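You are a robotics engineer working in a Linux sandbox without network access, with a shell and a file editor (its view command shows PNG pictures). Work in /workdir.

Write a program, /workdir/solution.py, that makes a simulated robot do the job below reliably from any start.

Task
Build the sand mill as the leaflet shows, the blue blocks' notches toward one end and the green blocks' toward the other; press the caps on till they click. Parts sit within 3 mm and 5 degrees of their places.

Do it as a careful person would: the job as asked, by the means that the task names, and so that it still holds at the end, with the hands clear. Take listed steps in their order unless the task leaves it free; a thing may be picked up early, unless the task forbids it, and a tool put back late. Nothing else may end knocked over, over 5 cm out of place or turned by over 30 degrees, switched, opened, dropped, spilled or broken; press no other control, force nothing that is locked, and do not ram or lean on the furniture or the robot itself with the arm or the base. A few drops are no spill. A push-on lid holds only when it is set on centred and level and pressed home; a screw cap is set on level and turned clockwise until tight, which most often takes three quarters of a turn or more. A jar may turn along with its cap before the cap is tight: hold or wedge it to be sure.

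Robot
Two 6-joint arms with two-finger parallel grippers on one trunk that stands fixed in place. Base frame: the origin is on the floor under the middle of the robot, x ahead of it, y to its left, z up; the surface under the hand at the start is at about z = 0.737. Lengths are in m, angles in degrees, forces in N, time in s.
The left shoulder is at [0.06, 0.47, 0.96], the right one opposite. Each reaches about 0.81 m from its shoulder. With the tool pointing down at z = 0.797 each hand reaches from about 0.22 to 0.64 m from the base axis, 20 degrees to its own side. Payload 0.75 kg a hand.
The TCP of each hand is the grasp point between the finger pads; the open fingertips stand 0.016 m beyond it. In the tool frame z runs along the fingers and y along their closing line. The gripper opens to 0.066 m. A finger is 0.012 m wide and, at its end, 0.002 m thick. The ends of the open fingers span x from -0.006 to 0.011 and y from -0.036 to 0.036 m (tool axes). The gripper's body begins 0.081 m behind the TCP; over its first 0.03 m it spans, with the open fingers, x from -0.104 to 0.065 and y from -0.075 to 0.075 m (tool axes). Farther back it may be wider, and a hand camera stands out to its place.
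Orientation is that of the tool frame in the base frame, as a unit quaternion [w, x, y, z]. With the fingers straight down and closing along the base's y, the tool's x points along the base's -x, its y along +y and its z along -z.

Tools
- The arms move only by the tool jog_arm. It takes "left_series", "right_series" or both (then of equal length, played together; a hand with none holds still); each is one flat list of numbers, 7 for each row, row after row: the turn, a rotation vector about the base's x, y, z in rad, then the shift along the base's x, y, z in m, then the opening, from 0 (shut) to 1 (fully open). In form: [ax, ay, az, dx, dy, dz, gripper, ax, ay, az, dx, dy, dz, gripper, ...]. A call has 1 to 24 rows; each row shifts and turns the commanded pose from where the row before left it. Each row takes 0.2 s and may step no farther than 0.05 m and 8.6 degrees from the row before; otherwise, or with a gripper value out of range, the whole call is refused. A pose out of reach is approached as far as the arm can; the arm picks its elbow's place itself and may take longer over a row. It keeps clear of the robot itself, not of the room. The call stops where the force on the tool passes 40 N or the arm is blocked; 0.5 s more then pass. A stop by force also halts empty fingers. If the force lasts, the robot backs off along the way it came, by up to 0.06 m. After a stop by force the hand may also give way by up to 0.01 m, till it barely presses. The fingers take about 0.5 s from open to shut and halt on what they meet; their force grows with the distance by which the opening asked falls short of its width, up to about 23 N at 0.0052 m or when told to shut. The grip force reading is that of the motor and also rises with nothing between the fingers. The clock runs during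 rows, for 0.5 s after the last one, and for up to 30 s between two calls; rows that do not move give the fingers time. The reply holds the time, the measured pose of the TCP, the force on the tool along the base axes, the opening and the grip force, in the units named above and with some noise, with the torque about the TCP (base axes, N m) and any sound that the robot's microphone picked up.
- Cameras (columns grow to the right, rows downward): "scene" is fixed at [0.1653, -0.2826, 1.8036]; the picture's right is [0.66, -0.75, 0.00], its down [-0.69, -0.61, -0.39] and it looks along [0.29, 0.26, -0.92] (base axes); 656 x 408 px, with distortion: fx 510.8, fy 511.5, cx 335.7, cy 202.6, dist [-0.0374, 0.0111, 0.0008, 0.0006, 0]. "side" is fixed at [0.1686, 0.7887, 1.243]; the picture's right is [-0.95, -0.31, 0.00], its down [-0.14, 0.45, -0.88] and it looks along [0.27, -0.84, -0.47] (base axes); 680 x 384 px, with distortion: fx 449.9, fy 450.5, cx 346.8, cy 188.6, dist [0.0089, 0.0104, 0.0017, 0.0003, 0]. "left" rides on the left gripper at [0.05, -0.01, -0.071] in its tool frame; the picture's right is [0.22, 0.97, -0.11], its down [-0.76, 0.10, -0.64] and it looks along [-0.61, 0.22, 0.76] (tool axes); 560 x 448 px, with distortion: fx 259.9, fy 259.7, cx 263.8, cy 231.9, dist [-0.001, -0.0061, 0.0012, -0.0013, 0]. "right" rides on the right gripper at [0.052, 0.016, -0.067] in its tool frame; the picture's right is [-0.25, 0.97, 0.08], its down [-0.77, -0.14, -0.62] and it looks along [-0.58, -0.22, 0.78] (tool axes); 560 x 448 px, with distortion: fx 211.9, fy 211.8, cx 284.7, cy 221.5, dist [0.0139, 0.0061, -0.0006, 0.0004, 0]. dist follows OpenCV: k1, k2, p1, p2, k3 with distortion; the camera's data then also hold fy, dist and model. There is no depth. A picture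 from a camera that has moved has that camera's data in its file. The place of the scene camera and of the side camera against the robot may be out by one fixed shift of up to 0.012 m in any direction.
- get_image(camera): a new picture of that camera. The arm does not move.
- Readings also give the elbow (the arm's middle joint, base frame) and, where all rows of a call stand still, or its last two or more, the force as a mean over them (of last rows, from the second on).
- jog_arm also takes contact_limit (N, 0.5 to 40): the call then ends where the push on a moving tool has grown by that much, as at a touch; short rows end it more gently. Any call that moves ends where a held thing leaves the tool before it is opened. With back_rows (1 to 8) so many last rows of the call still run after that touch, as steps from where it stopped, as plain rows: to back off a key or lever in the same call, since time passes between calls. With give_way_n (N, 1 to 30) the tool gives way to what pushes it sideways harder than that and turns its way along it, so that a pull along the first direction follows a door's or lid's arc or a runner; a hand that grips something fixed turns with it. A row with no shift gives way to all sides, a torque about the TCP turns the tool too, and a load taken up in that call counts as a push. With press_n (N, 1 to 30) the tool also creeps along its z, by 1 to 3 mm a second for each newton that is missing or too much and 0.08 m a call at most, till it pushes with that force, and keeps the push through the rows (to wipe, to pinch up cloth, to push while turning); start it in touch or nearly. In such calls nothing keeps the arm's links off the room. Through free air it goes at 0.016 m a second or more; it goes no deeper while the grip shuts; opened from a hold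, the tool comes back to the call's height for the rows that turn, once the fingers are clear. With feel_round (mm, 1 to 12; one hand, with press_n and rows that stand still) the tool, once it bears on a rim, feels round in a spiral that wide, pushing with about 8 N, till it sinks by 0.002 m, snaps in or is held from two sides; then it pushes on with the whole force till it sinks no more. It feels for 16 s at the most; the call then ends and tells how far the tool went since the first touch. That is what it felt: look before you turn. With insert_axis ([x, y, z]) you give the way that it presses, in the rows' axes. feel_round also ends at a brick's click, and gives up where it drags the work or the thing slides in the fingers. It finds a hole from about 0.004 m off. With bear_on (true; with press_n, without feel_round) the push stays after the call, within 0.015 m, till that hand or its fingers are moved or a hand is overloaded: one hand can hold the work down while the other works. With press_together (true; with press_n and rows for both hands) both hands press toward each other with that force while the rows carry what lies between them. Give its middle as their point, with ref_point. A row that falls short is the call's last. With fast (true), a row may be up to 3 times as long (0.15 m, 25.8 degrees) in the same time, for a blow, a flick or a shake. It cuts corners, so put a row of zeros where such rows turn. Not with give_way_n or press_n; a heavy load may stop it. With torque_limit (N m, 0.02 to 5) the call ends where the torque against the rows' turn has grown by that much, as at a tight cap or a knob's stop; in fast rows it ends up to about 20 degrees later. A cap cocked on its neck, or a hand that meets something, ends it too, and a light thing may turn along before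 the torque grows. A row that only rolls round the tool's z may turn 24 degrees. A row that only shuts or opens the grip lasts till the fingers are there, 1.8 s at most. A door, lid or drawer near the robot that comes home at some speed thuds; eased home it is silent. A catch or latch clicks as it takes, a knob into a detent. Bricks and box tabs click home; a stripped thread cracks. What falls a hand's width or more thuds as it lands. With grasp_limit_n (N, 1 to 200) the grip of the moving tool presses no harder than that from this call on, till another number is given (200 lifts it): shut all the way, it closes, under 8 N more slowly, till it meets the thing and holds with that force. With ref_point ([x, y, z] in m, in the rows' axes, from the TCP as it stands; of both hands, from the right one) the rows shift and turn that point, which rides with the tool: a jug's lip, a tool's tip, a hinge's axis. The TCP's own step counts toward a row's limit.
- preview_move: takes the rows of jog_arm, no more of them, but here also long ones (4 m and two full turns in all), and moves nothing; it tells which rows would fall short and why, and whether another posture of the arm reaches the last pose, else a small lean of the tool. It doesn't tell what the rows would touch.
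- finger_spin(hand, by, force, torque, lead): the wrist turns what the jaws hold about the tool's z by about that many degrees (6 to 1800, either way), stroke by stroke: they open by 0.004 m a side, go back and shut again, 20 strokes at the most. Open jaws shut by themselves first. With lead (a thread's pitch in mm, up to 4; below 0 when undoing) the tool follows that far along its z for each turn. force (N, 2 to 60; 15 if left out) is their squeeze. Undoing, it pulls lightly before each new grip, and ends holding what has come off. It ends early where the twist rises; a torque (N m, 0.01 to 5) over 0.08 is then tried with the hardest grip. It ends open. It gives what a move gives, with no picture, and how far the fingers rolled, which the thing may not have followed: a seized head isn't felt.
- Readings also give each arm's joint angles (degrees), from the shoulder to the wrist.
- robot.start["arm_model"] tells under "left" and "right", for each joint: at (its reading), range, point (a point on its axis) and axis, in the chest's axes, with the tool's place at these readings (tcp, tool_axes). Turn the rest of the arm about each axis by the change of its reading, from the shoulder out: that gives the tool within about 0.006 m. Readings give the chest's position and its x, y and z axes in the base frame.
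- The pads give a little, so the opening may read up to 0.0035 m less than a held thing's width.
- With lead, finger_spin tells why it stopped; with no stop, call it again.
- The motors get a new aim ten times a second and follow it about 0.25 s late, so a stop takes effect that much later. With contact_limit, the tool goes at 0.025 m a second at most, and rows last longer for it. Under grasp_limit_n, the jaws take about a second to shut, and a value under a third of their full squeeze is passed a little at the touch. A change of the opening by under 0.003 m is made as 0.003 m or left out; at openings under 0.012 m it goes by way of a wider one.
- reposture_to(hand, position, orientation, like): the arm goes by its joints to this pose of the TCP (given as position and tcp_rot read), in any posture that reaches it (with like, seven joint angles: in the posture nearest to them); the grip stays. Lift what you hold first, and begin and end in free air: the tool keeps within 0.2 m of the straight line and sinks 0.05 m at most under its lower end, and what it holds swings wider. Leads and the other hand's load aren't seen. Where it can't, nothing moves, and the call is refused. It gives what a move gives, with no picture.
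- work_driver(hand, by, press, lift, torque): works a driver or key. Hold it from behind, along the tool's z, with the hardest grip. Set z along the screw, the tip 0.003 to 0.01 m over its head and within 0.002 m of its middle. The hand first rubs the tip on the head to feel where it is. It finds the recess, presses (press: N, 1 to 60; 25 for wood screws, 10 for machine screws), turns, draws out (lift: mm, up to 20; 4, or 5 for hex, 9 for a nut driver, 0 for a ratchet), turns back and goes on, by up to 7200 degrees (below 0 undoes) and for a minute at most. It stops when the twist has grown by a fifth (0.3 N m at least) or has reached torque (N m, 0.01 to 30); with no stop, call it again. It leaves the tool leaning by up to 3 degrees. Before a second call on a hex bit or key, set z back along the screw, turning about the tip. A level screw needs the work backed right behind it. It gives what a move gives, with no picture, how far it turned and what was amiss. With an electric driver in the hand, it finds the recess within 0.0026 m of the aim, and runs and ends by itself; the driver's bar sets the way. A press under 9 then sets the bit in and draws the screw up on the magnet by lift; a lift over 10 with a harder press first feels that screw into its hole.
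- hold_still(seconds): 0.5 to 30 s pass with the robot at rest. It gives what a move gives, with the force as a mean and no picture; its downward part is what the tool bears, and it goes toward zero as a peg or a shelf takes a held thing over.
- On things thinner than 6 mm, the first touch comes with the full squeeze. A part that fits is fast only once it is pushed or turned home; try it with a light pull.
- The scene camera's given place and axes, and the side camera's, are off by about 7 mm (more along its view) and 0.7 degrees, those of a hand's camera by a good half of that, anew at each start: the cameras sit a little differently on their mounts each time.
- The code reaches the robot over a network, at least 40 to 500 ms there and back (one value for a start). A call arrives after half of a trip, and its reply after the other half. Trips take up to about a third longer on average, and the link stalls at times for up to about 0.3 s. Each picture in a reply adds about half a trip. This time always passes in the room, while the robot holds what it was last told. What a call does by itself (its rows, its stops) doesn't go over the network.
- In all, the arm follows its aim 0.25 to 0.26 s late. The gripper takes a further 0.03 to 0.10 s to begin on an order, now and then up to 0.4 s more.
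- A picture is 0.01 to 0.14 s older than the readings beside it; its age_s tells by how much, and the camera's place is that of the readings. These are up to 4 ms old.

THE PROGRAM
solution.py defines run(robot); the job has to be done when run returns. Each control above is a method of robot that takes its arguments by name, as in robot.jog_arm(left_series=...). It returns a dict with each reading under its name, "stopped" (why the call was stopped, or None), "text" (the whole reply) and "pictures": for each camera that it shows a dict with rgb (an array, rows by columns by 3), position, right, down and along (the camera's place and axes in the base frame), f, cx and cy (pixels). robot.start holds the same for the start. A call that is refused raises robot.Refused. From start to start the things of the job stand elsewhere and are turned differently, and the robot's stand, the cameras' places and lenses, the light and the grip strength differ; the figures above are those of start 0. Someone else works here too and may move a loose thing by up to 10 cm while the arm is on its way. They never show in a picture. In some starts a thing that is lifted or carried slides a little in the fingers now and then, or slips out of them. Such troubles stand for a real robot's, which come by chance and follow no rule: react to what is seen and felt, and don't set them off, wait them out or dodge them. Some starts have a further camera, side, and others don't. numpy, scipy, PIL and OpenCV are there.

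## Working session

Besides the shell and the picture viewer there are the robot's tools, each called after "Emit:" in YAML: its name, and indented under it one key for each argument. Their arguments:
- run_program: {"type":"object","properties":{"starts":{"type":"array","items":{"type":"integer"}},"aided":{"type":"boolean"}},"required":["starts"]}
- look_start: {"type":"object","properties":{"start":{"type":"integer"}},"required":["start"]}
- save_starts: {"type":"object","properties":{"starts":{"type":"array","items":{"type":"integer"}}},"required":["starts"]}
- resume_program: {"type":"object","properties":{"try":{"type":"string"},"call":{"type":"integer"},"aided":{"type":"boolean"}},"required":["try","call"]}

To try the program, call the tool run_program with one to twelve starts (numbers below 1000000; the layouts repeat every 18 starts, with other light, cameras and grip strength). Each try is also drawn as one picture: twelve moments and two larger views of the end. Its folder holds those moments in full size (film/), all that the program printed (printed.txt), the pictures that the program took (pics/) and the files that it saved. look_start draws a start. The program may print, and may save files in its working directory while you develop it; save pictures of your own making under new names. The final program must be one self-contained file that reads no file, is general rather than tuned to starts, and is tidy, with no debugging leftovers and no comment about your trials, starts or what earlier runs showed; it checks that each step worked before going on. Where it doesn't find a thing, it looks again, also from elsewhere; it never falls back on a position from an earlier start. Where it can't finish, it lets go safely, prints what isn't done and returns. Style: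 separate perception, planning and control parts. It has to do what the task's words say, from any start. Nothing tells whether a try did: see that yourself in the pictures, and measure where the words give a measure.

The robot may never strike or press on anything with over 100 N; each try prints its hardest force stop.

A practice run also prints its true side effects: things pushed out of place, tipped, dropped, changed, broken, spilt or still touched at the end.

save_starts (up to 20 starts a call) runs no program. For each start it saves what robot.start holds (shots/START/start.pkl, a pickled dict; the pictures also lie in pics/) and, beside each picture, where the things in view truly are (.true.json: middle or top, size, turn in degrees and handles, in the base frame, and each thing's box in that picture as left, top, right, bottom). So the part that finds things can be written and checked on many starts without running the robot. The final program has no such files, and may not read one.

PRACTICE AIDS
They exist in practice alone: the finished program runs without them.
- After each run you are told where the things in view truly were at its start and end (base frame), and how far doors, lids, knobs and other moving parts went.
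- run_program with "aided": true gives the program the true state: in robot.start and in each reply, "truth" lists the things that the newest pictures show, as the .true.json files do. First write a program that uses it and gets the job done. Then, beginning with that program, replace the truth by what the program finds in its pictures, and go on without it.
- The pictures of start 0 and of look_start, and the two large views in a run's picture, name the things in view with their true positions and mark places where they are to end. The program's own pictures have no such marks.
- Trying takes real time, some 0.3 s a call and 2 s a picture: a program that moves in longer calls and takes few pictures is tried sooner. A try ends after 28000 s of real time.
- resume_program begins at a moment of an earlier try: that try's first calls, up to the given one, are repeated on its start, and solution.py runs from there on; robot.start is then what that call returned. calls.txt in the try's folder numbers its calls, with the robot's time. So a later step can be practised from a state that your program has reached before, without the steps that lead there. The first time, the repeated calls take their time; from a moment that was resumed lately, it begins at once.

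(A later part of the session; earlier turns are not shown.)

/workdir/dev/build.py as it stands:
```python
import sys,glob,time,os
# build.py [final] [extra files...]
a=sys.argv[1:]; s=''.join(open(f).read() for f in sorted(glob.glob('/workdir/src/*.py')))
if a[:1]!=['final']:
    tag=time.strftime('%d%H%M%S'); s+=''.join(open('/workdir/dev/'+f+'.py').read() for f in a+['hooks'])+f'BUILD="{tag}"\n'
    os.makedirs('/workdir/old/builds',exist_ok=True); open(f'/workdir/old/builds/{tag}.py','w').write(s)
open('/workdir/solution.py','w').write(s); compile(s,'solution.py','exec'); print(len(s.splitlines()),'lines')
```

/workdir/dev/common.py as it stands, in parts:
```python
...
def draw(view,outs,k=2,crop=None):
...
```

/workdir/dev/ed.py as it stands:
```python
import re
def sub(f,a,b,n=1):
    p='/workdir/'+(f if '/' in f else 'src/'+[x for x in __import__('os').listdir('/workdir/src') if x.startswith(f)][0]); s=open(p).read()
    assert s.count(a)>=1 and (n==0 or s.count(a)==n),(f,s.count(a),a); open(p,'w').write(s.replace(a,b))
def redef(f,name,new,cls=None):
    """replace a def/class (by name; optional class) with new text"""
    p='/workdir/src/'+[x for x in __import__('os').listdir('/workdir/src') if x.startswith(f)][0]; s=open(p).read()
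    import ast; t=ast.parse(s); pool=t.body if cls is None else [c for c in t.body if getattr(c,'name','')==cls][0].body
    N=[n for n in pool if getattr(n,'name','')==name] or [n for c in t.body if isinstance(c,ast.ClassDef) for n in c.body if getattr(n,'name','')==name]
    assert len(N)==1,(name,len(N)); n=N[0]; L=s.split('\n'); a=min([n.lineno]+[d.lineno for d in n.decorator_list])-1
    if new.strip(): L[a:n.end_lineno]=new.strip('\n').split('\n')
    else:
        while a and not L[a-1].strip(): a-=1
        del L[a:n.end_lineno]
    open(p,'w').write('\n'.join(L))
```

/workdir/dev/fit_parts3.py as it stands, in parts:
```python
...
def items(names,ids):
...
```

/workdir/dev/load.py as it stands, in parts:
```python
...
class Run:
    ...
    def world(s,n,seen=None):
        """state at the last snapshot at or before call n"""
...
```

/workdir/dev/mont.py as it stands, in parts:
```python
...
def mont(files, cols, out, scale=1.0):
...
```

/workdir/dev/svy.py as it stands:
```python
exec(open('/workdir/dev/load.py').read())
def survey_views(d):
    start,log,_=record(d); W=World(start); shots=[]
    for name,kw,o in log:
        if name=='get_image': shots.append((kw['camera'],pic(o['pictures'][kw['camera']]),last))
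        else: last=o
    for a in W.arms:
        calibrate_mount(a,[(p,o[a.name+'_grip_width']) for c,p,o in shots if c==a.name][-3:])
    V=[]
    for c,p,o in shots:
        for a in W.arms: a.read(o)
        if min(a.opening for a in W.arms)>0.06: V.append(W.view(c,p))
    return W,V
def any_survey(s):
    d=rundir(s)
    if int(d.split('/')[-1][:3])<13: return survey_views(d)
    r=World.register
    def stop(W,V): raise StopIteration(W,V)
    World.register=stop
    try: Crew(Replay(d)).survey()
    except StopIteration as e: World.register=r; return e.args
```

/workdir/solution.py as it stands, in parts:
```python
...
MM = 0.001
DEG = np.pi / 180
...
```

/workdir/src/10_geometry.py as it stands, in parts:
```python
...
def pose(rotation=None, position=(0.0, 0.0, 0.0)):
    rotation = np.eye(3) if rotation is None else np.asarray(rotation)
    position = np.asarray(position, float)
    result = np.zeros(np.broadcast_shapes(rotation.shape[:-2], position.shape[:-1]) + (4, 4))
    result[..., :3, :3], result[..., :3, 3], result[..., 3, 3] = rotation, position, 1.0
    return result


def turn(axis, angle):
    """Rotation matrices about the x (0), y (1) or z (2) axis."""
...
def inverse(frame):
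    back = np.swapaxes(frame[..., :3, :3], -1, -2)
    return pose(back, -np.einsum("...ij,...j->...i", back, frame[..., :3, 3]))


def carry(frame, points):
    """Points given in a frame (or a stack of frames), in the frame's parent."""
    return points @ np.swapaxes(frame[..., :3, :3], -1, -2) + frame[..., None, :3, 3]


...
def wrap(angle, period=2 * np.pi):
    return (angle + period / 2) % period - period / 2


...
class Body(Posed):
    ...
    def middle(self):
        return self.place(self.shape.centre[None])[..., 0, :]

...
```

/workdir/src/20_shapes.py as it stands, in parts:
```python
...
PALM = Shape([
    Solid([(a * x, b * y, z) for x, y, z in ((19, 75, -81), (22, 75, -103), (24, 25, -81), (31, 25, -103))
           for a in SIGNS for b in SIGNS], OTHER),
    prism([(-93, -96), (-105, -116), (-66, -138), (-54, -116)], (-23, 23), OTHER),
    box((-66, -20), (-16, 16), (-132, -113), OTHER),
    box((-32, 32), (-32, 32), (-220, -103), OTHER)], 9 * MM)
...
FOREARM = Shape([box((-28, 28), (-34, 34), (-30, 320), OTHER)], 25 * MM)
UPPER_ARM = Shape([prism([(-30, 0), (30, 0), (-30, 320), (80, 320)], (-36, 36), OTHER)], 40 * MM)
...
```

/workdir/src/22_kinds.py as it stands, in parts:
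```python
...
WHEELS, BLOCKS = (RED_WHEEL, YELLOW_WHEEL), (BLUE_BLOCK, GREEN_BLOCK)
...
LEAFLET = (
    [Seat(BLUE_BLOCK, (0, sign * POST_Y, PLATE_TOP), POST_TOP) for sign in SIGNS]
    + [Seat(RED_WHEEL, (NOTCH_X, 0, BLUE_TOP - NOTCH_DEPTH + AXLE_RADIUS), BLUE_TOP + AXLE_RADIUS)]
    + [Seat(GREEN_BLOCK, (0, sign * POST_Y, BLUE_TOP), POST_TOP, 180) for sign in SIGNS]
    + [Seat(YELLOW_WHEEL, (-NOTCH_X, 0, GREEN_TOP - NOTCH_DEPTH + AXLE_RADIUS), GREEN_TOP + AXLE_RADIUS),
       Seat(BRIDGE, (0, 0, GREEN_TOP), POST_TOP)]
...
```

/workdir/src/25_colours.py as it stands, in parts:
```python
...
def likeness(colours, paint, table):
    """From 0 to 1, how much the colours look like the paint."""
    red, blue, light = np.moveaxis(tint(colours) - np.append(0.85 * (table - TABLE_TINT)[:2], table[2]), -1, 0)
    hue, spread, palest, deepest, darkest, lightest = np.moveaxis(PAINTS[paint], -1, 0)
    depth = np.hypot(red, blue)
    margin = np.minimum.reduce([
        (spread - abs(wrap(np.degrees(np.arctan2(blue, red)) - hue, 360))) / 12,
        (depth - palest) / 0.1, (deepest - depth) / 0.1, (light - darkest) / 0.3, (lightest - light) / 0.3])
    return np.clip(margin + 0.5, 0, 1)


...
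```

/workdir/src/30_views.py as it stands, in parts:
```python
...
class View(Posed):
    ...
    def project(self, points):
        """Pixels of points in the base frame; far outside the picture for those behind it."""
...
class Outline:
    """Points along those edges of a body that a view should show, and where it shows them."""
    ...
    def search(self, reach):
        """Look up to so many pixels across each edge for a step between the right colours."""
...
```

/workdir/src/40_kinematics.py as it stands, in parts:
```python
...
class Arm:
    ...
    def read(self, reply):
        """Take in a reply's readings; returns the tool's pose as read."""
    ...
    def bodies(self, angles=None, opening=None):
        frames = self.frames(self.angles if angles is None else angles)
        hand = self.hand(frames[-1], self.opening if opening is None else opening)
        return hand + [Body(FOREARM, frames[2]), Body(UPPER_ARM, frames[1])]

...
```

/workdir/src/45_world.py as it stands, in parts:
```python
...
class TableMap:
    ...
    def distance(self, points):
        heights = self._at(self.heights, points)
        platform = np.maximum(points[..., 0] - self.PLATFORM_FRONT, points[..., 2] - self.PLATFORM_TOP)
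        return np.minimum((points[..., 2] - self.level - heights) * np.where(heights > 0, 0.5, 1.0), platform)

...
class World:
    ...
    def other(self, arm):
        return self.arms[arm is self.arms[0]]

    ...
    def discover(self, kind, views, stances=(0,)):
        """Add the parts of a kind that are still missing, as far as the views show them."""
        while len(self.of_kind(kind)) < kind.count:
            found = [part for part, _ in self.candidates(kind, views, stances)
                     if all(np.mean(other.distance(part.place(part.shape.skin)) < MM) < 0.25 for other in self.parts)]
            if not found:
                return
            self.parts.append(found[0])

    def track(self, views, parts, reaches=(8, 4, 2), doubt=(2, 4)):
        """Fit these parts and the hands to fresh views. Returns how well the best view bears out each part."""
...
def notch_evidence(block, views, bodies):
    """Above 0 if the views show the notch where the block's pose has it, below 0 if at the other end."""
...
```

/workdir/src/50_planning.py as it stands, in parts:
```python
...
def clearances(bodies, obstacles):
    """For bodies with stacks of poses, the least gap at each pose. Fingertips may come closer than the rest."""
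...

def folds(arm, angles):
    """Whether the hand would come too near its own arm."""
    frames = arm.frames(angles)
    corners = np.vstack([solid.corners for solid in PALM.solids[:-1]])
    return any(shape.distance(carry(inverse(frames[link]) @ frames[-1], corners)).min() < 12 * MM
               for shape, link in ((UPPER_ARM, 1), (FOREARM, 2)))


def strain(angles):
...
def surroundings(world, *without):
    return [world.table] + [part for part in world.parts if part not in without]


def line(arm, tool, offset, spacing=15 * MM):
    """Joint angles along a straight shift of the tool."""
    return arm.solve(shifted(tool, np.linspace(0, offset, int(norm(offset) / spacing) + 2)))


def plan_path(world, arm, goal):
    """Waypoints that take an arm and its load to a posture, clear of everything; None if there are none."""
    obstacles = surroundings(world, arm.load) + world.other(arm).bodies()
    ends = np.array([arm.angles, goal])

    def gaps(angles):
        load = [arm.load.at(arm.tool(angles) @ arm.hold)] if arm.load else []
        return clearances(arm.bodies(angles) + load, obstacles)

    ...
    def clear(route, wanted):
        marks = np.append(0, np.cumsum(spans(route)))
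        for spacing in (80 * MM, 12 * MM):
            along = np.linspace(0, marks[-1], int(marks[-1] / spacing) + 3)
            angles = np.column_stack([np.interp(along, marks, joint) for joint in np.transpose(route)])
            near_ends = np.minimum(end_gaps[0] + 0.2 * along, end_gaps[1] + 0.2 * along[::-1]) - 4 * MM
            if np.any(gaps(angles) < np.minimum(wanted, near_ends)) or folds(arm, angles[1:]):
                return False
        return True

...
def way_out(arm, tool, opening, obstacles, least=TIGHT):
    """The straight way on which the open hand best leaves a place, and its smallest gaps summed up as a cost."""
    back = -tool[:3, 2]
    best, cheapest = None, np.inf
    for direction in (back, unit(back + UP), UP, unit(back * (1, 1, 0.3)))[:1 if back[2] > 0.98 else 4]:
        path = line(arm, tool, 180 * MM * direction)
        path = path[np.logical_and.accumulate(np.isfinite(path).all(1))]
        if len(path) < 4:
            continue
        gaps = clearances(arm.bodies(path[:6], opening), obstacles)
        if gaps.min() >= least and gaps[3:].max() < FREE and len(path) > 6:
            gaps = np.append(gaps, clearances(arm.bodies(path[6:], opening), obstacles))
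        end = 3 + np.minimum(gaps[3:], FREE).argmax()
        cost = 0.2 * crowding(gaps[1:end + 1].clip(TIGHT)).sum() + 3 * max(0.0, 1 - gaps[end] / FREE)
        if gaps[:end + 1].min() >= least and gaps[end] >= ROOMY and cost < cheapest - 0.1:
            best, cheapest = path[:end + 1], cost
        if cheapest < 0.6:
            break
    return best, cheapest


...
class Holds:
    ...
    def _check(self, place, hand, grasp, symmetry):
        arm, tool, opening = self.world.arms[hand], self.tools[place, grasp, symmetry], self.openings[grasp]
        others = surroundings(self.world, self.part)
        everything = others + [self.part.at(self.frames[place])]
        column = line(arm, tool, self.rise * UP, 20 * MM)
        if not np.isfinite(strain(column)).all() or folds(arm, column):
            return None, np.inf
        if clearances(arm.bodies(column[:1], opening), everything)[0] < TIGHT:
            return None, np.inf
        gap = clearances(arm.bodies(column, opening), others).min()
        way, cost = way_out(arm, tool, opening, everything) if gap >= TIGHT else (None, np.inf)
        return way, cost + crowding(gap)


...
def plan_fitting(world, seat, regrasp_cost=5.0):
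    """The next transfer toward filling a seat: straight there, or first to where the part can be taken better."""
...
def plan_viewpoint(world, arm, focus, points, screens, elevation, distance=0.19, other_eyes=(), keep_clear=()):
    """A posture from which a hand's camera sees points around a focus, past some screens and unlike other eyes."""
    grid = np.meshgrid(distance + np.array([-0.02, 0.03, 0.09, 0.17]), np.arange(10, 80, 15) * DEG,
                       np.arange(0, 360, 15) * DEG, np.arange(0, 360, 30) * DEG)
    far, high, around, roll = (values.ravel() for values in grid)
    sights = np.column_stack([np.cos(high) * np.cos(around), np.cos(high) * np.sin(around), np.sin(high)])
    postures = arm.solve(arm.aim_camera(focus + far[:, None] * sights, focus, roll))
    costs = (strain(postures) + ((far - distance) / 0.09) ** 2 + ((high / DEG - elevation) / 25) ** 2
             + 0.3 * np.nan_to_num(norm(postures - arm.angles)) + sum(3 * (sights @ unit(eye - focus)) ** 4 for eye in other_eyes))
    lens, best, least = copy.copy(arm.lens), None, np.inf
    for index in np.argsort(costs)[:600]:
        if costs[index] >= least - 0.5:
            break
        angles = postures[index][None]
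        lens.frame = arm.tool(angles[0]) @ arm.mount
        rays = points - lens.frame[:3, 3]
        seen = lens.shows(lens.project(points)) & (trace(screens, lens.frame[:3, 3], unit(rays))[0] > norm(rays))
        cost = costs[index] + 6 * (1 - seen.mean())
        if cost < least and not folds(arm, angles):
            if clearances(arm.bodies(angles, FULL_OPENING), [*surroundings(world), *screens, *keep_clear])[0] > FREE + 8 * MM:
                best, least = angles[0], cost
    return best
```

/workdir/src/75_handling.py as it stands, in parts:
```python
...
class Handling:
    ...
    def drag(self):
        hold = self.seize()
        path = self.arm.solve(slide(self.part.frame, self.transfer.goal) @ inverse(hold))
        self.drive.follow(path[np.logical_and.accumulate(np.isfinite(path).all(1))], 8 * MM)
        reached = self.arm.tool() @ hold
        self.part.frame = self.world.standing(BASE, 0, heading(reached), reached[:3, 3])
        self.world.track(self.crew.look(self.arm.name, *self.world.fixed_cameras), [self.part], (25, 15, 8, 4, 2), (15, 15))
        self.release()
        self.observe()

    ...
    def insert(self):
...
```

View /workdir/out/a.png

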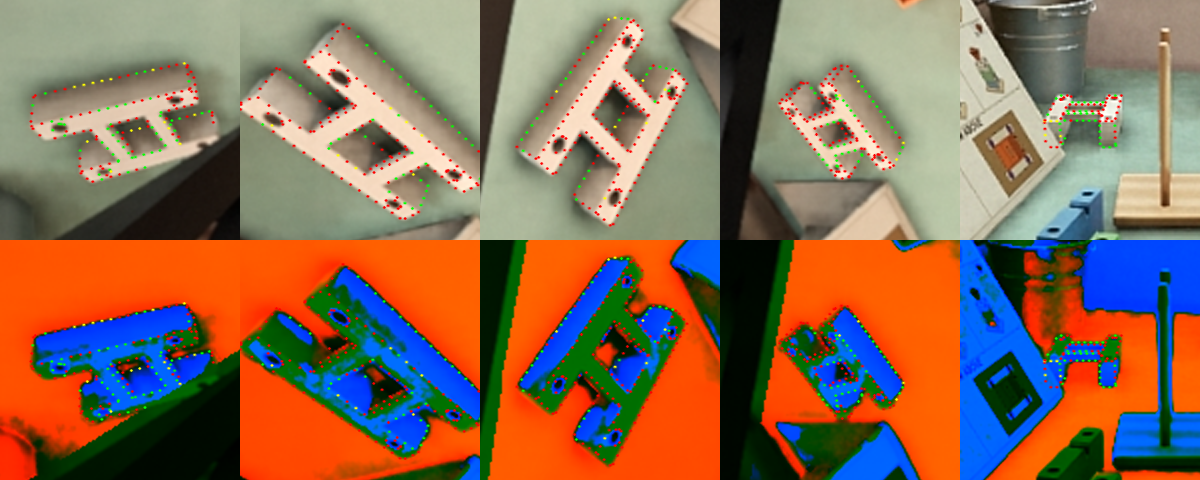

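```bash
cd /workdir && export OMP_NUM_THREADS=1 OPENBLAS_NUM_THREADS=1 && cat > /tmp/e.py <<'E'
import sys; sys.path.insert(0,'dev')
from ed import *
sub('25','''        (spread - abs(wrap(np.degrees(np.arctan2(blue, red)) - hue, 360))) / 12,
''','''        np.maximum((spread - abs(wrap(np.degrees(np.arctan2(blue, red)) - hue, 360))) / 12, (0.09 - depth) / 0.05),
''')
sub('45','''            self.parts.append(found[0])
''','''            if kind in BLOCKS and found[0].stance == 0 and notch_evidence(found[0], views, self.parts) < 0:
                found[0].frame = found[0].frame @ pose(turn(2, np.pi))
            self.parts.append(found[0])
''')
E
python3 /tmp/e.py; python3 dev/t_reg.py 8 &
cat > /tmp/t.py <<'E'
exec(open('/workdir/dev/load.py').read())
R=Run('15'); W,V,q=R.world(999); t=plan_fitting(W,LEAFLET[0]); a=t.arm; print(t.cost,t.way_in/DEG,a.angles/DEG,a.opening)
for Q in(a.angles,t.way_in[0]):
    print(folds(a,Q[None]),[(clearances([b],surroundings(W)+W.other(a).bodies())*1000).round() for b in a.bodies(Q[None])])
E
python3 /tmp/t.py; wait
```

```text
5.515254393675239 [[ -54.22   60.21   42.41   16.1   112.1  -152.05]
 [ -53.76   58.45   48.19   15.88  108.16 -153.01]
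 [ -53.29   57.16   53.07   15.8   104.61 -153.8 ]
 [ -52.8    56.23   57.33   15.82  101.32 -154.48]
 [ -52.3    55.56   61.13   15.92   98.22 -155.08]] [-10.01 -19.84 100.26   0.19  84.94  -0.  ] 0.0655
False [array([50.]), array([50.]), array([50.]), array([50.]), array([50.]), array([50.])]
True [array([46.]), array([46.]), array([36.]), array([45.]), array([42.]), array([50.])]
8 -- 83 85 80 76 82 75 58 71 88 85 80 74 73 68 67 True 6.7 2.7 3.4 2.7 scale 0.995 res 0.6 yaw 1.0 t26
```

```bash
cd /workdir && export OMP_NUM_THREADS=1 OPENBLAS_NUM_THREADS=1 && cat > /tmp/e.py <<'E'
import sys; sys.path.insert(0,'dev')
from ed import *
redef('50','folds','''
def folds(arm, angles):
    """For each posture, whether the hand would come too near its own arm."""
    frames = arm.frames(angles)
    corners = np.vstack([solid.corners for solid in PALM.solids[:-1]])
    return np.minimum(*(shape.distance(carry(inverse(frames[link]) @ frames[-1], corners)).min(-1)
                        for shape, link in ((UPPER_ARM, 1), (FOREARM, 2)))) < 12 * MM
''')
sub('50','folds(arm, angles[1:]):','folds(arm, angles[1:]).any():')
sub('50','or folds(arm, column):','or folds(arm, column).any():')
sub('50','not folds(arm, angles):','not folds(arm, angles[0]):')
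sub('50','''        path = line(arm, tool, 180 * MM * direction)
        path = path[np.logical_and.accumulate(np.isfinite(path).all(1))]
''','''        path = passable(arm, line(arm, tool, 180 * MM * direction))
''')
sub('50','''def plan_path(world''','''def passable(arm, path):
    """A path as far as the arm can follow it."""
    return path[np.logical_and.accumulate(np.isfinite(path).all(1) & ~folds(arm, np.nan_to_num(path)))]


def plan_path(world''')
sub('75','path[np.logical_and.accumulate(np.isfinite(path).all(1))]','passable(self.arm, path)')
sub('dev/hooks.py','[-500:]','[-200:]')
E
python3 /tmp/e.py; python3 dev/build.py
```

```text
2042 lines
```

Emit:
run_program:
  starts: [3,8,15]
  aided: true

```text
start 3: the program ran to its end; ended at 236 s after 108 calls; force stops 0; side effects: none; picture: runs/014_start3/film.png
truly, at the start (base frame, m): mill base middle [0.394, -0.065, 0.84], turned 97.0 degrees; blue side block middle [0.309, 0.228, 0.77], turned -57.0 degrees; blue side block middle [0.393, 0.169, 0.77], turned 86.0 degrees; green side block middle [0.437, 0.218, 0.783], turned -86.0 degrees; green side block middle [0.53, 0.075, 0.783], turned -86.0 degrees; red paddle wheel middle [0.335, -0.259, 0.796], turned 95.0 degrees; yellow paddle wheel middle [0.344, -0.356, 0.796], turned 95.0 degrees; mill bridge middle [0.559, -0.313, 0.761], turned 9.0 degrees; sand hopper middle [0.563, -0.52, 0.772], turned 113.0 degrees; post cap middle [0.34, 0.495, 0.753], turned 133.0 degrees; post cap middle [0.495, 0.286, 0.753], turned 97.0 degrees; post cap middle [0.318, 0.096, 0.753], turned -173.0 degrees; post cap middle [0.556, 0.155, 0.753], turned 151.0 degrees; wheel rest middle [0.339, -0.305, 0.773], turned -85.0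 degrees; tennis ball middle [0.784, 0.441, 0.778], turned -59.0 degrees
truly, at the end (base frame, m): mill base middle [0.419, -0.026, 0.84], turned 124.0 degrees; blue side block middle [0.45, -0.005, 0.786], turned 124.0 degrees; blue side block middle [0.393, 0.169, 0.77], turned 86.0 degrees; green side block middle [0.437, 0.218, 0.783], turned -86.0 degrees; green side block middle [0.53, 0.075, 0.783], turned -86.0 degrees; red paddle wheel middle [0.335, -0.259, 0.796], turned 95.0 degrees; yellow paddle wheel middle [0.344, -0.356, 0.796], turned 95.0 degrees; mill bridge middle [0.559, -0.313, 0.761], turned 9.0 degrees; sand hopper middle [0.563, -0.52, 0.772], turned 113.0 degrees; post cap middle [0.34, 0.495, 0.753], turned 133.0 degrees; post cap middle [0.495, 0.286, 0.753], turned 97.0 degrees; post cap middle [0.318, 0.096, 0.753], turned -173.0 degrees; post cap middle [0.556, 0.155, 0.753], turned 151.0 degrees; wheel rest middle [0.339, -0.305, 0.773], turned -85.0 degrees; leaflet middle [0.733, 0.012, 0.869], turned -83.0 degrees; sand pail handle middle [0.746, -0.485, 0.877], turned to 93.0 degrees (shut 93.0, open -93.0)
truly, parts that move: sand pail handle turns from 93 (shut) to -93 (open) degrees: 93 at the start, 93 to 93 on the way, 93 at the end
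^^^^^^^^^^^^^^^^^^^^^^^^^^^^^^^^^^^^^^^
  File "solution.py", line 1770, in observe
    raise Setback(f"the {part.kind.name} isn't where it was")
<run_path>.Setback: the blue block isn't where it was

cpu 34 pics 45 calls 108 setbacks 1

start 8: the program ran to its end; ended at 144 s after 56 calls; force stops 0; side effects: none; picture: runs/014_start8/film.png
truly, at the start (base frame, m): mill base middle [0.448, -0.061, 0.839], turned 5.0 degrees; blue side block middle [0.346, 0.109, 0.77], turned -97.0 degrees; blue side block middle [0.567, 0.085, 0.77], turned -99.0 degrees; green side block middle [0.524, 0.25, 0.783], turned 81.0 degrees; green side block middle [0.277, 0.249, 0.783], turned 71.0 degrees; red paddle wheel middle [0.335, -0.236, 0.796], turned 90.0 degrees; yellow paddle wheel middle [0.336, -0.33, 0.796], turned 90.0 degrees; mill bridge middle [0.628, -0.31, 0.762], turned -86.0 degrees; sand hopper middle [0.425, -0.481, 0.772], turned 96.0 degrees; post cap middle [0.629, 0.147, 0.754], turned 37.0 degrees; post cap middle [0.627, 0.285, 0.754], turned 42.0 degrees; post cap middle [0.587, 0.19, 0.754], turned -100.0 degrees; post cap middle [0.466, 0.415, 0.754], turned -4.0 degrees; wheel rest middle [0.336, -0.28, 0.773], turned -90.0 degrees; leaflet middle [0.762, 0.009, 0.886], turned -97.0 degrees
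truly, at the end (base frame, m): mill base middle [0.448, -0.061, 0.839], turned 5.0 degrees; blue side block middle [0.391, 0.115, 0.755], turned -93.0 degrees; blue side block middle [0.567, 0.085, 0.77], turned -99.0 degrees; green side block middle [0.524, 0.25, 0.783], turned 81.0 degrees; green side block middle [0.277, 0.249, 0.783], turned 71.0 degrees; red paddle wheel middle [0.335, -0.236, 0.796], turned 90.0 degrees; yellow paddle wheel middle [0.336, -0.33, 0.796], turned 90.0 degrees; mill bridge middle [0.628, -0.31, 0.762], turned -86.0 degrees; sand hopper middle [0.425, -0.481, 0.772], turned 96.0 degrees; post cap middle [0.629, 0.147, 0.754], turned 37.0 degrees; post cap middle [0.627, 0.285, 0.754], turned 42.0 degrees; post cap middle [0.587, 0.19, 0.754], turned -100.0 degrees; post cap middle [0.466, 0.415, 0.754], turned -4.0 degrees; wheel rest middle [0.336, -0.28, 0.773], turned -90.0 degrees; sand pail handle middle [0.678, -0.521, 0.88], turned to 93.0 degrees (shut 93.0, open -93.0); leaflet middle [0.762, 0.009, 0.886], turned -97.0 degrees
truly, parts that move: sand pail handle turns from 93 (shut) to -93 (open) degrees: 93 at the start, 93 to 93 on the way, 93 at the end
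ed short: {reply['stopped'] or 'out of reach'}")
<run_path>.Setback: the left arm stopped short: stopped in row 6 (left hand): the held thing left the tool; the commanded pose is now the measured one

cpu 34 pics 24 calls 56 setbacks 1

start 15: the program ran to its end; ended at 487 s after 315 calls; force stops 0; side effects: none; picture: runs/014_start15/film.png
truly, at the start (base frame, m): mill base middle [0.362, -0.082, 0.83], turned -97.0 degrees; blue side block middle [0.371, 0.187, 0.766], turned -84.0 degrees; blue side block middle [0.542, 0.064, 0.766], turned 33.0 degrees; green side block middle [0.456, 0.17, 0.778], turned -50.0 degrees; green side block middle [0.459, -0.131, 0.778], turned 88.0 degrees; red paddle wheel middle [0.3, -0.288, 0.79], turned 84.0 degrees; yellow paddle wheel middle [0.291, -0.376, 0.79], turned 84.0 degrees; mill bridge middle [0.436, -0.341, 0.759], turned -39.0 degrees; sand hopper middle [0.39, -0.533, 0.768], turned 81.0 degrees; post cap middle [0.22, 0.07, 0.751], turned -101.0 degrees; post cap middle [0.223, 0.303, 0.751], turned 161.0 degrees; post cap middle [0.464, -0.002, 0.751], turned 17.0 degrees; post cap middle [0.567, 0.186, 0.751], turned -32.0 degrees; wheel rest middle [0.296, -0.329, 0.769], turned -96.0 degrees
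truly, at the end (base frame, m): mill base middle [0.364, -0.081, 0.83], turned -98.0 degrees; blue side block middle [0.397, -0.085, 0.781], turned 82.0 degrees; blue side block middle [0.331, -0.077, 0.781], turned 83.0 degrees; green side block middle [0.331, -0.077, 0.841], turned 82.0 degrees; green side block middle [0.397, -0.086, 0.841], turned 82.0 degrees; red paddle wheel middle [0.366, -0.066, 0.797], turned -98.0 degrees; yellow paddle wheel middle [0.361, -0.096, 0.87], turned 82.0 degrees; mill bridge middle [0.364, -0.081, 0.894], turned -98.0 degrees; sand hopper middle [0.39, -0.533, 0.768], turned 81.0 degrees; post cap middle [0.391, -0.128, 0.92], turned -34.0 degrees; post cap middle [0.223, 0.303, 0.751], turned 161.0 degrees; post cap middle [0.464, -0.002, 0.751], turned 17.0 degrees; post cap middle [0.567, 0.186, 0.751], turned -32.0 degrees; wheel rest middle [0.296, -0.33, 0.769], turned -96.0 degrees; leaflet middle [0.736, -0.046, 0.881], turned -95.0 degrees
truly, parts that move: sand pail handle turns from 93 (shut) to -93 (open) degrees: 93 at the start, 93 to 93 on the way, 93 at the end
^^^^^^^^^^^^^^^^^^^^^^^^^^^^^^^^^^^^^^^^^^^^^^
  File "solution.py", line 1770, in observe
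    raise Setback(f"the {part.kind.name} isn't where it was")
<run_path>.Setback: the cap isn't where it was

cpu 42 pics 133 calls 315 setbacks 1
```

```bash
cd /workdir; head -48 runs/014_start15/log.txt | cut -c1-190; echo ...; grep -n "TRANSFER cap" -A32 runs/014_start15/log.txt | cut -d- -f2- | cut -c1-190
```

```text
  18 34 grip 22.0 -> 21.6
  20 36 grip 44.0 -> 43.7
  22 38 grip 66.0 -> 65.5
  40 74 grip 22.0 -> 22.3
  42 76 grip 44.0 -> 44.4
  44 78 grip 66.0 -> 66.0
  50 89 survey 14 scale 0.920 ['scene', 'side']
  50 89 TRANSFER blue block left seat cost 5.6 from [367.1 187.1] to [389.6 -85.6] spot [48. 0. 44.] tilt 29 lean 0
  50 89 seize
  52 123 see l blu 0.96 d[-0.1 -0. 0.4] e[-3.9 0.5 -0.1]-0.1 slack[0. -0. 0.1]
  53 125 glide z793 miss [0.5 0.2 0.2 0.6 1.4 -0.1] F [1.5 -2.7 1.8]
  54 125 see l blu 0.90 d[0.1 -0. 0.1] e[-3.9 0.6 -0. ]-0.0 slack[0. -0. -0.1]
  54 125 settle 0 [0.4 0.2 0.3 0.6 1.5 0.1]
  55 127 grip 0.0 -> 17.7
  56 129 glide z828 miss [0.1 -0.2 0. 0.9 -0.3 3. ] F [0.7 -1.6 -5.7]
  57 129 see l blu 0.74 d[0.2 -0. -0.3 -0.2 -0.1 -0. ] e[-4.1 0.1 0.1]-0.3 slack[0. -0. -0.1]
  57 129 insert
  57 129 carry
  63 148 see lr blu 0.85 d[-0.2 2.6 0.3 2.4 0.1 1.2] e[-5.9 0.1 -1. ]-0.1 bas 0.96 d[-0. -0.1 -0.2] e[-5.4 0.2 0.2]0.1 slack[-0.2 -0.4 -1.4]
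  64 150 glide z973 miss [-0.5 0.1 -0.3 0.4 -0.9 2.9] F [11.7 -13.5 1.4]
  64 150 align
  69 156 settle 5 [-0.2 0.1 -0.3 0.4 -0.4 -0.6]
  71 156 see lr blu 0.75 d[-0.2 0. -0. 0. 0.1 0. ] e[-6.2 -0.6 -1.6]-0.5 bas 0.97 d[0.1 -0.1 0.2] e[-5.5 0.4 0.2]0.2 slack[-0.5 -0.6 -1.8]
  72 158 glide z962 miss [0. 0.1 -0.2 0.4 -0.1 -0.7] F [0.6 -2.8 2.9]
  74 158 see lr blu 0.85 d[0.1 -0.1 0. -0.1 -0.1 -0.1] e[-5.7 -0.3 -1.1]-0.7 bas 0.96 d[-0. -0. -0.1] e[-5.5 0.4 0.2]0.2 slack[-0.3 -0.5 -2. ]
  75 160 glide z937 miss [0. -0.1 0.1 -0. 0.2 -0.9] F [1.3 -0.3 2.5]
  76 161 glide z913 miss [-0. -0.3 -0.1 -0.5 0.9 -1.2] F [1.1 -0.6 3.5]
  77 163 glide z890 miss [0.2 0.1 -0.1 -0. -0.4 -2.4] F [1.7 -0.9 3.3]
  78 164 glide z867 miss [0. 0.2 0. 0.1 -0.1 -0.7] F [1. 0. 2.2]
  79 166 glide z843 miss [-0. 0.2 -0. 0.2 0.4 1.1] F [1.2 -1.6 1.5]
  80 167 glide z817 miss [-0. -0. 0.2 -0. 0.9 2.1] F [-1.3 -0.7 3.1]
  81 168 glide z802 miss [0.4 -0.1 -0. -0.2 0.9 -3.8] F [0.4 -1.3 6.8]
  83 168 see lr blu 0.74 d[0. -0.3 -0.1 -0.2 0. -0.2] e[-5.9 -0.9 -2.5]0.2 bas 0.90 d[-0.2 -0.1 -0.3] e[-5.6 -0. 0.3]0.0 slack[-0.9 -0.7 -3.4]
  83 168 release
  84 170 grip 32.4 -> 32.9
  87 172 see lr blu 0.74 d[0.2 -0. 0.4 0.2 -0.5 1.6] e[-5.5 -0.6 -4. ]0.4 bas 0.86 d[0. -0. -0.2] e[-5.6 -0.1 0.3]0.1 slack[-0.9 -0.5 -3.5]
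  87 172 TRANSFER blue block right seat cost 9.4 from [537.7 62.7] to [323.5 -78.1] spot [-48. 0. 44.] tilt 29 lean 0
  87 172 seize
  90 182 see r blu 0.97 d[-0.1 0.2 0.1] e[-4.2 -1.2 -0. ]-0.0 slack[-0. -0. -0.3]
  91 185 glide z833 miss [0. 0. 0. -1.5 -0.4 -1.8] F [1.7 0.5 4.4]
  92 185 see r blu 0.97 d[-0.1 0.2 0. ] e[-4. -1.1 -0. ]-0.1 slack[-0. -0. -0.5]
  93 187 glide z793 miss [0.3 -0. 0. -0.2 1.9 1.2] F [-1.6 -3.4 2.6]
  94 187 see r blu 0.91 d[0.1 -0. 0.3] e[-4. -0.8 -0. ]-0.0 slack[-0. -0. -0.7]
  95 188 settle 1 [-0.3 -0.2 -0. 0. 0.5 0.7]
  96 189 grip 0.0 -> 17.9
  97 191 glide z827 miss [0.2 -0.2 0.4 0.3 1.2 4.3] F [0.4 1.3 -6.3]
  98 191 see r blu 0.93 d[0.1 -0. -0.1 -0.6 -0.1 -0.3] e[-4. -1. 0.2]-0.2 slack[-0. -0. -0.5]
  98 191 insert
...
127.2] spot [0. 0. 9.5] tilt 50 lean 0
 267 431 seize
 271 443 see l cap 0.82 d[0. -0.7 -0.5] e[-5.7 -0.2 -0.6] slack[0.1 0. 0.3]
 272 445 glide z759 miss [0.2 0.5 -0.2 0.4 1. -1. ] F [1.6 -0.5 1.6]
 273 445 see l cap 0.61 d[-0. 0.2 0.3] e[-5.5 0.2 -0.6] slack[0. 0. 0.1]
 273 445 settle 0 [0.2 0.5 -0.2 0.7 1.4 -0.8]
 274 447 grip 0.0 -> 15.4
 275 448 glide z795 miss [0.4 0.3 0.1 -1. 1.3 -2.9] F [4.4 -5.8 -5.5]
 276 448 see l cap 0.82 d[0.2 -1.6 -0.2 -0.4 0.1 0.2] e[-5.2 0.1 0.5] slack[0. 0. 0.]
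 276 448 insert
 276 448 carry
 280 459 see lr cap 0.88 d[-0.3 -1. 0.3 1.4 0.1 1.3] e[-5.4 -1.3 -0.3] bas 0.80 d[0. 0.1 -0. ] e[-4.9 0.6 0.2]0.1 slack[-0.2 0.1 -0.3]
 281 460 glide z942 miss [-0.2 0.1 -0.3 -0.8 -1.1 2. ] F [-8. 12.2 -1.5]
 281 460 align
 283 463 settle 2 [0.1 -0.1 0.1 0.8 -0.1 1. ]
 285 463 see lr cap 0.65 d[-0.1 -1. 0. -0.2 0. 0.1] e[-6. -1.1 -0. ] bas 0.82 d[0.1 -0.1 -0.5] e[-5. 0.1 0.2]0.2 slack[-0.2 0.3 -0.9]
 287 465 settle 2 [0.7 -0.1 0.3 0.3 0.1 -0.2]
 289 465 see lr cap 0.74 d[-0. -0.6 0. -0.1 0. 0. ] e[-5.3 -0.6 -0.4] bas 0.84 d[0. -0.3 -0.5] e[-5.3 -0.4 0.2]0.2 slack[-0.1 0.6 -1.2]
 295 472 settle 6 [0.3 -0.5 0.5 -0.5 -0.7 1.3]
 297 472 see lr cap 0.78 d[-0.1 -0.6 0. -0.2 0. 0.3] e[-5.9 -0.8 -0.8] bas 0.83 d[-0. 0. -0.1] e[-5.3 -0.5 0.2]0.2 slack[-0.1 0.6 -1.3]
 303 479 settle 6 [0.8 -0.5 0.7 -0.4 0.2 1.9]
 305 479 see lr cap 0.85 d[-0.1 0.1 0. 0.1 -0. -0.1] e[-6.1 -0.4 -1.2] bas 0.84 d[-0. -0. -0.1] e[-5.3 -0.7 0.1]0.1 slack[-0.2 0.7 -1.2]
 306 481 glide z931 miss [0.1 -0.2 -0.2 -0.8 0.1 -0.2] F [-4.3 7.1 2.9]
 308 481 see lr cap 0.90 d[-0. 0.3 0. -0. 0. 0. ] e[-5.9 -0.7 -1.2] bas 0.81 d[-0.1 0.1 -0.2] e[-5.2 -0.9 0.2]0.1 slack[-0.3 0.8 -1.1]
 309 483 glide z924 miss [0.7 0.2 -0.3 -2.5 1. -6.7] F [3.6 -3.8 7.7]
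 311 483 see lr cap 0.71 d[0.1 -0.9 -0.1 -0.1 -0. 0.2] e[-5.7 -0.5 -0.8] bas 0.78 d[-0.6 2. 0.2] e[-5.2 -0.7 -0.9]-0.5 slack[-0.2 0.5 -1. ]
 311 483 release
 312 485 grip 30.6 -> 30.4
 315 486 see lr cap 0.23 d[-0. -0. -0.3 -0.6 1.7 0.4] e[-5.4 0.7 -7.3] bas 0.82 d[-0.3 -0.3 1.5] e[-5.6 -0.1 0.2]0.2 slack[-0.2 -0. -1.4]
 315 486 !!SETBACK the cap isn't where it was
 315 486 Traceback (most recent call last):
  File "solution.py", line 2034, in run
    try: _run(REC)
```

View /workdir/runs/014_start15/film.png

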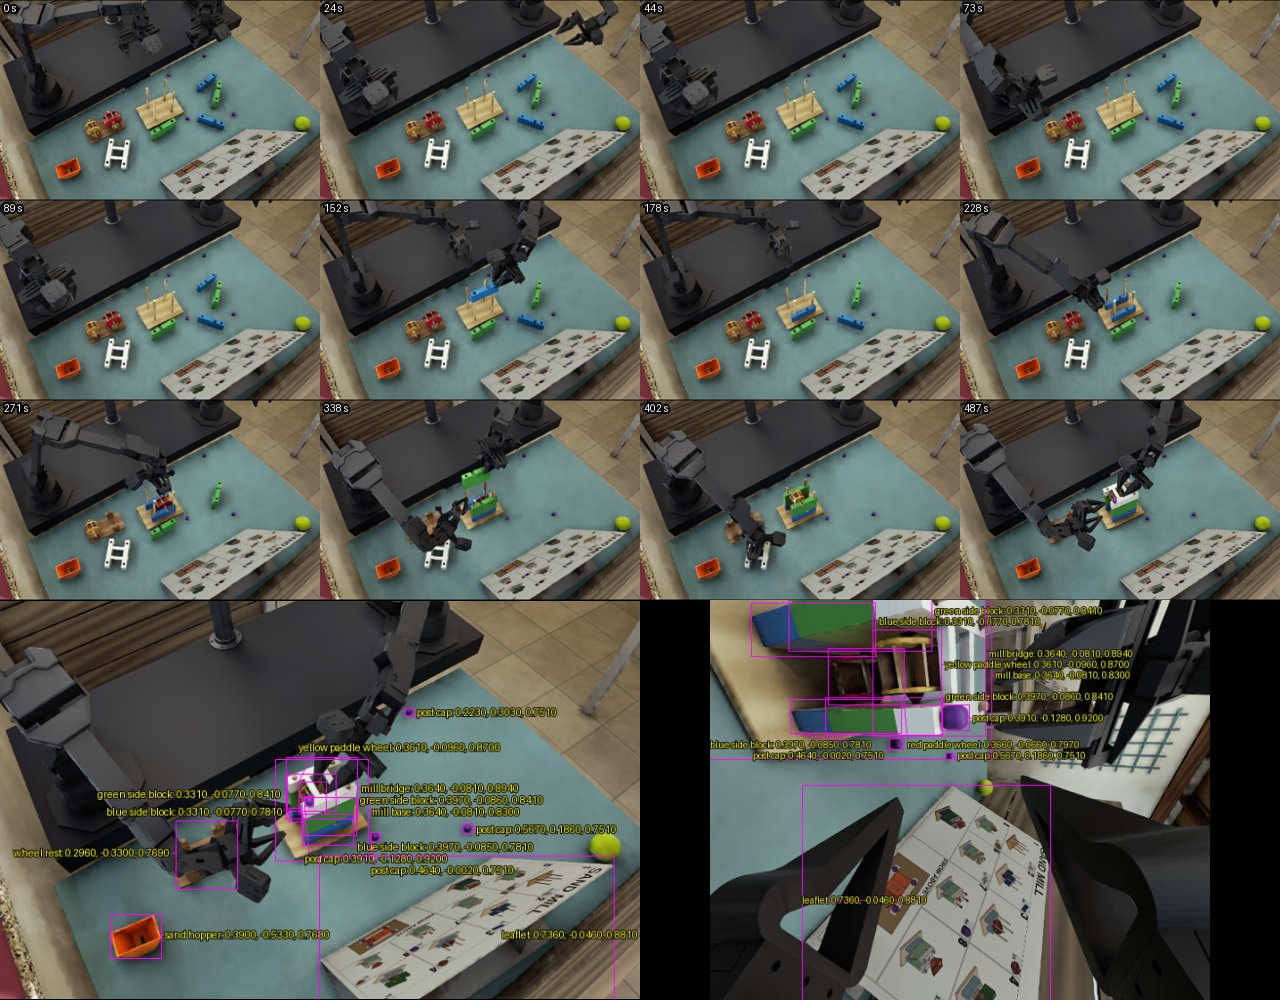

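```bash
cd /workdir && export OMP_NUM_THREADS=1 OPENBLAS_NUM_THREADS=1 && cat > dev/ov.py <<'E'
exec(open('/workdir/dev/load.py').read())
# ov.py run zoom crop n...
R=Run(sys.argv[1]); k=int(sys.argv[2]); c=int(sys.argv[3]); ims=[]
for n in map(int,sys.argv[4:]):
    W,V,q=R.world(n,True); P=[W.parts[i] for i in q['which']]; r=W.track(V,P,*q['a'],**q['k']); print(q['n'],{p.kind.name:round(float(m),2) for p,m in r.items()})
    for v in V:
        O=[Outline(v,p,W.parts,4) for p in P]; [o.search(2) for o in O]
        if c:
            ctr=v.project(P[0].middle[None])[0]; x,y=np.clip(ctr-c/2,0,v.size-c).astype(int); ims.append(draw(v,O,k)[y*k:(y+c)*k,x*k:(x+c)*k])
        else: ims.append(draw(v,O,k))
mont(ims,min(len(ims),max(1,1400//ims[0].shape[1])),'/workdir/out/a.png')
E
python3 dev/ov.py 15 2 260 87 74
```

```text
87 {'blue block': 0.72, 'base': 0.86}
74 {'blue block': 0.84, 'base': 0.95}
```

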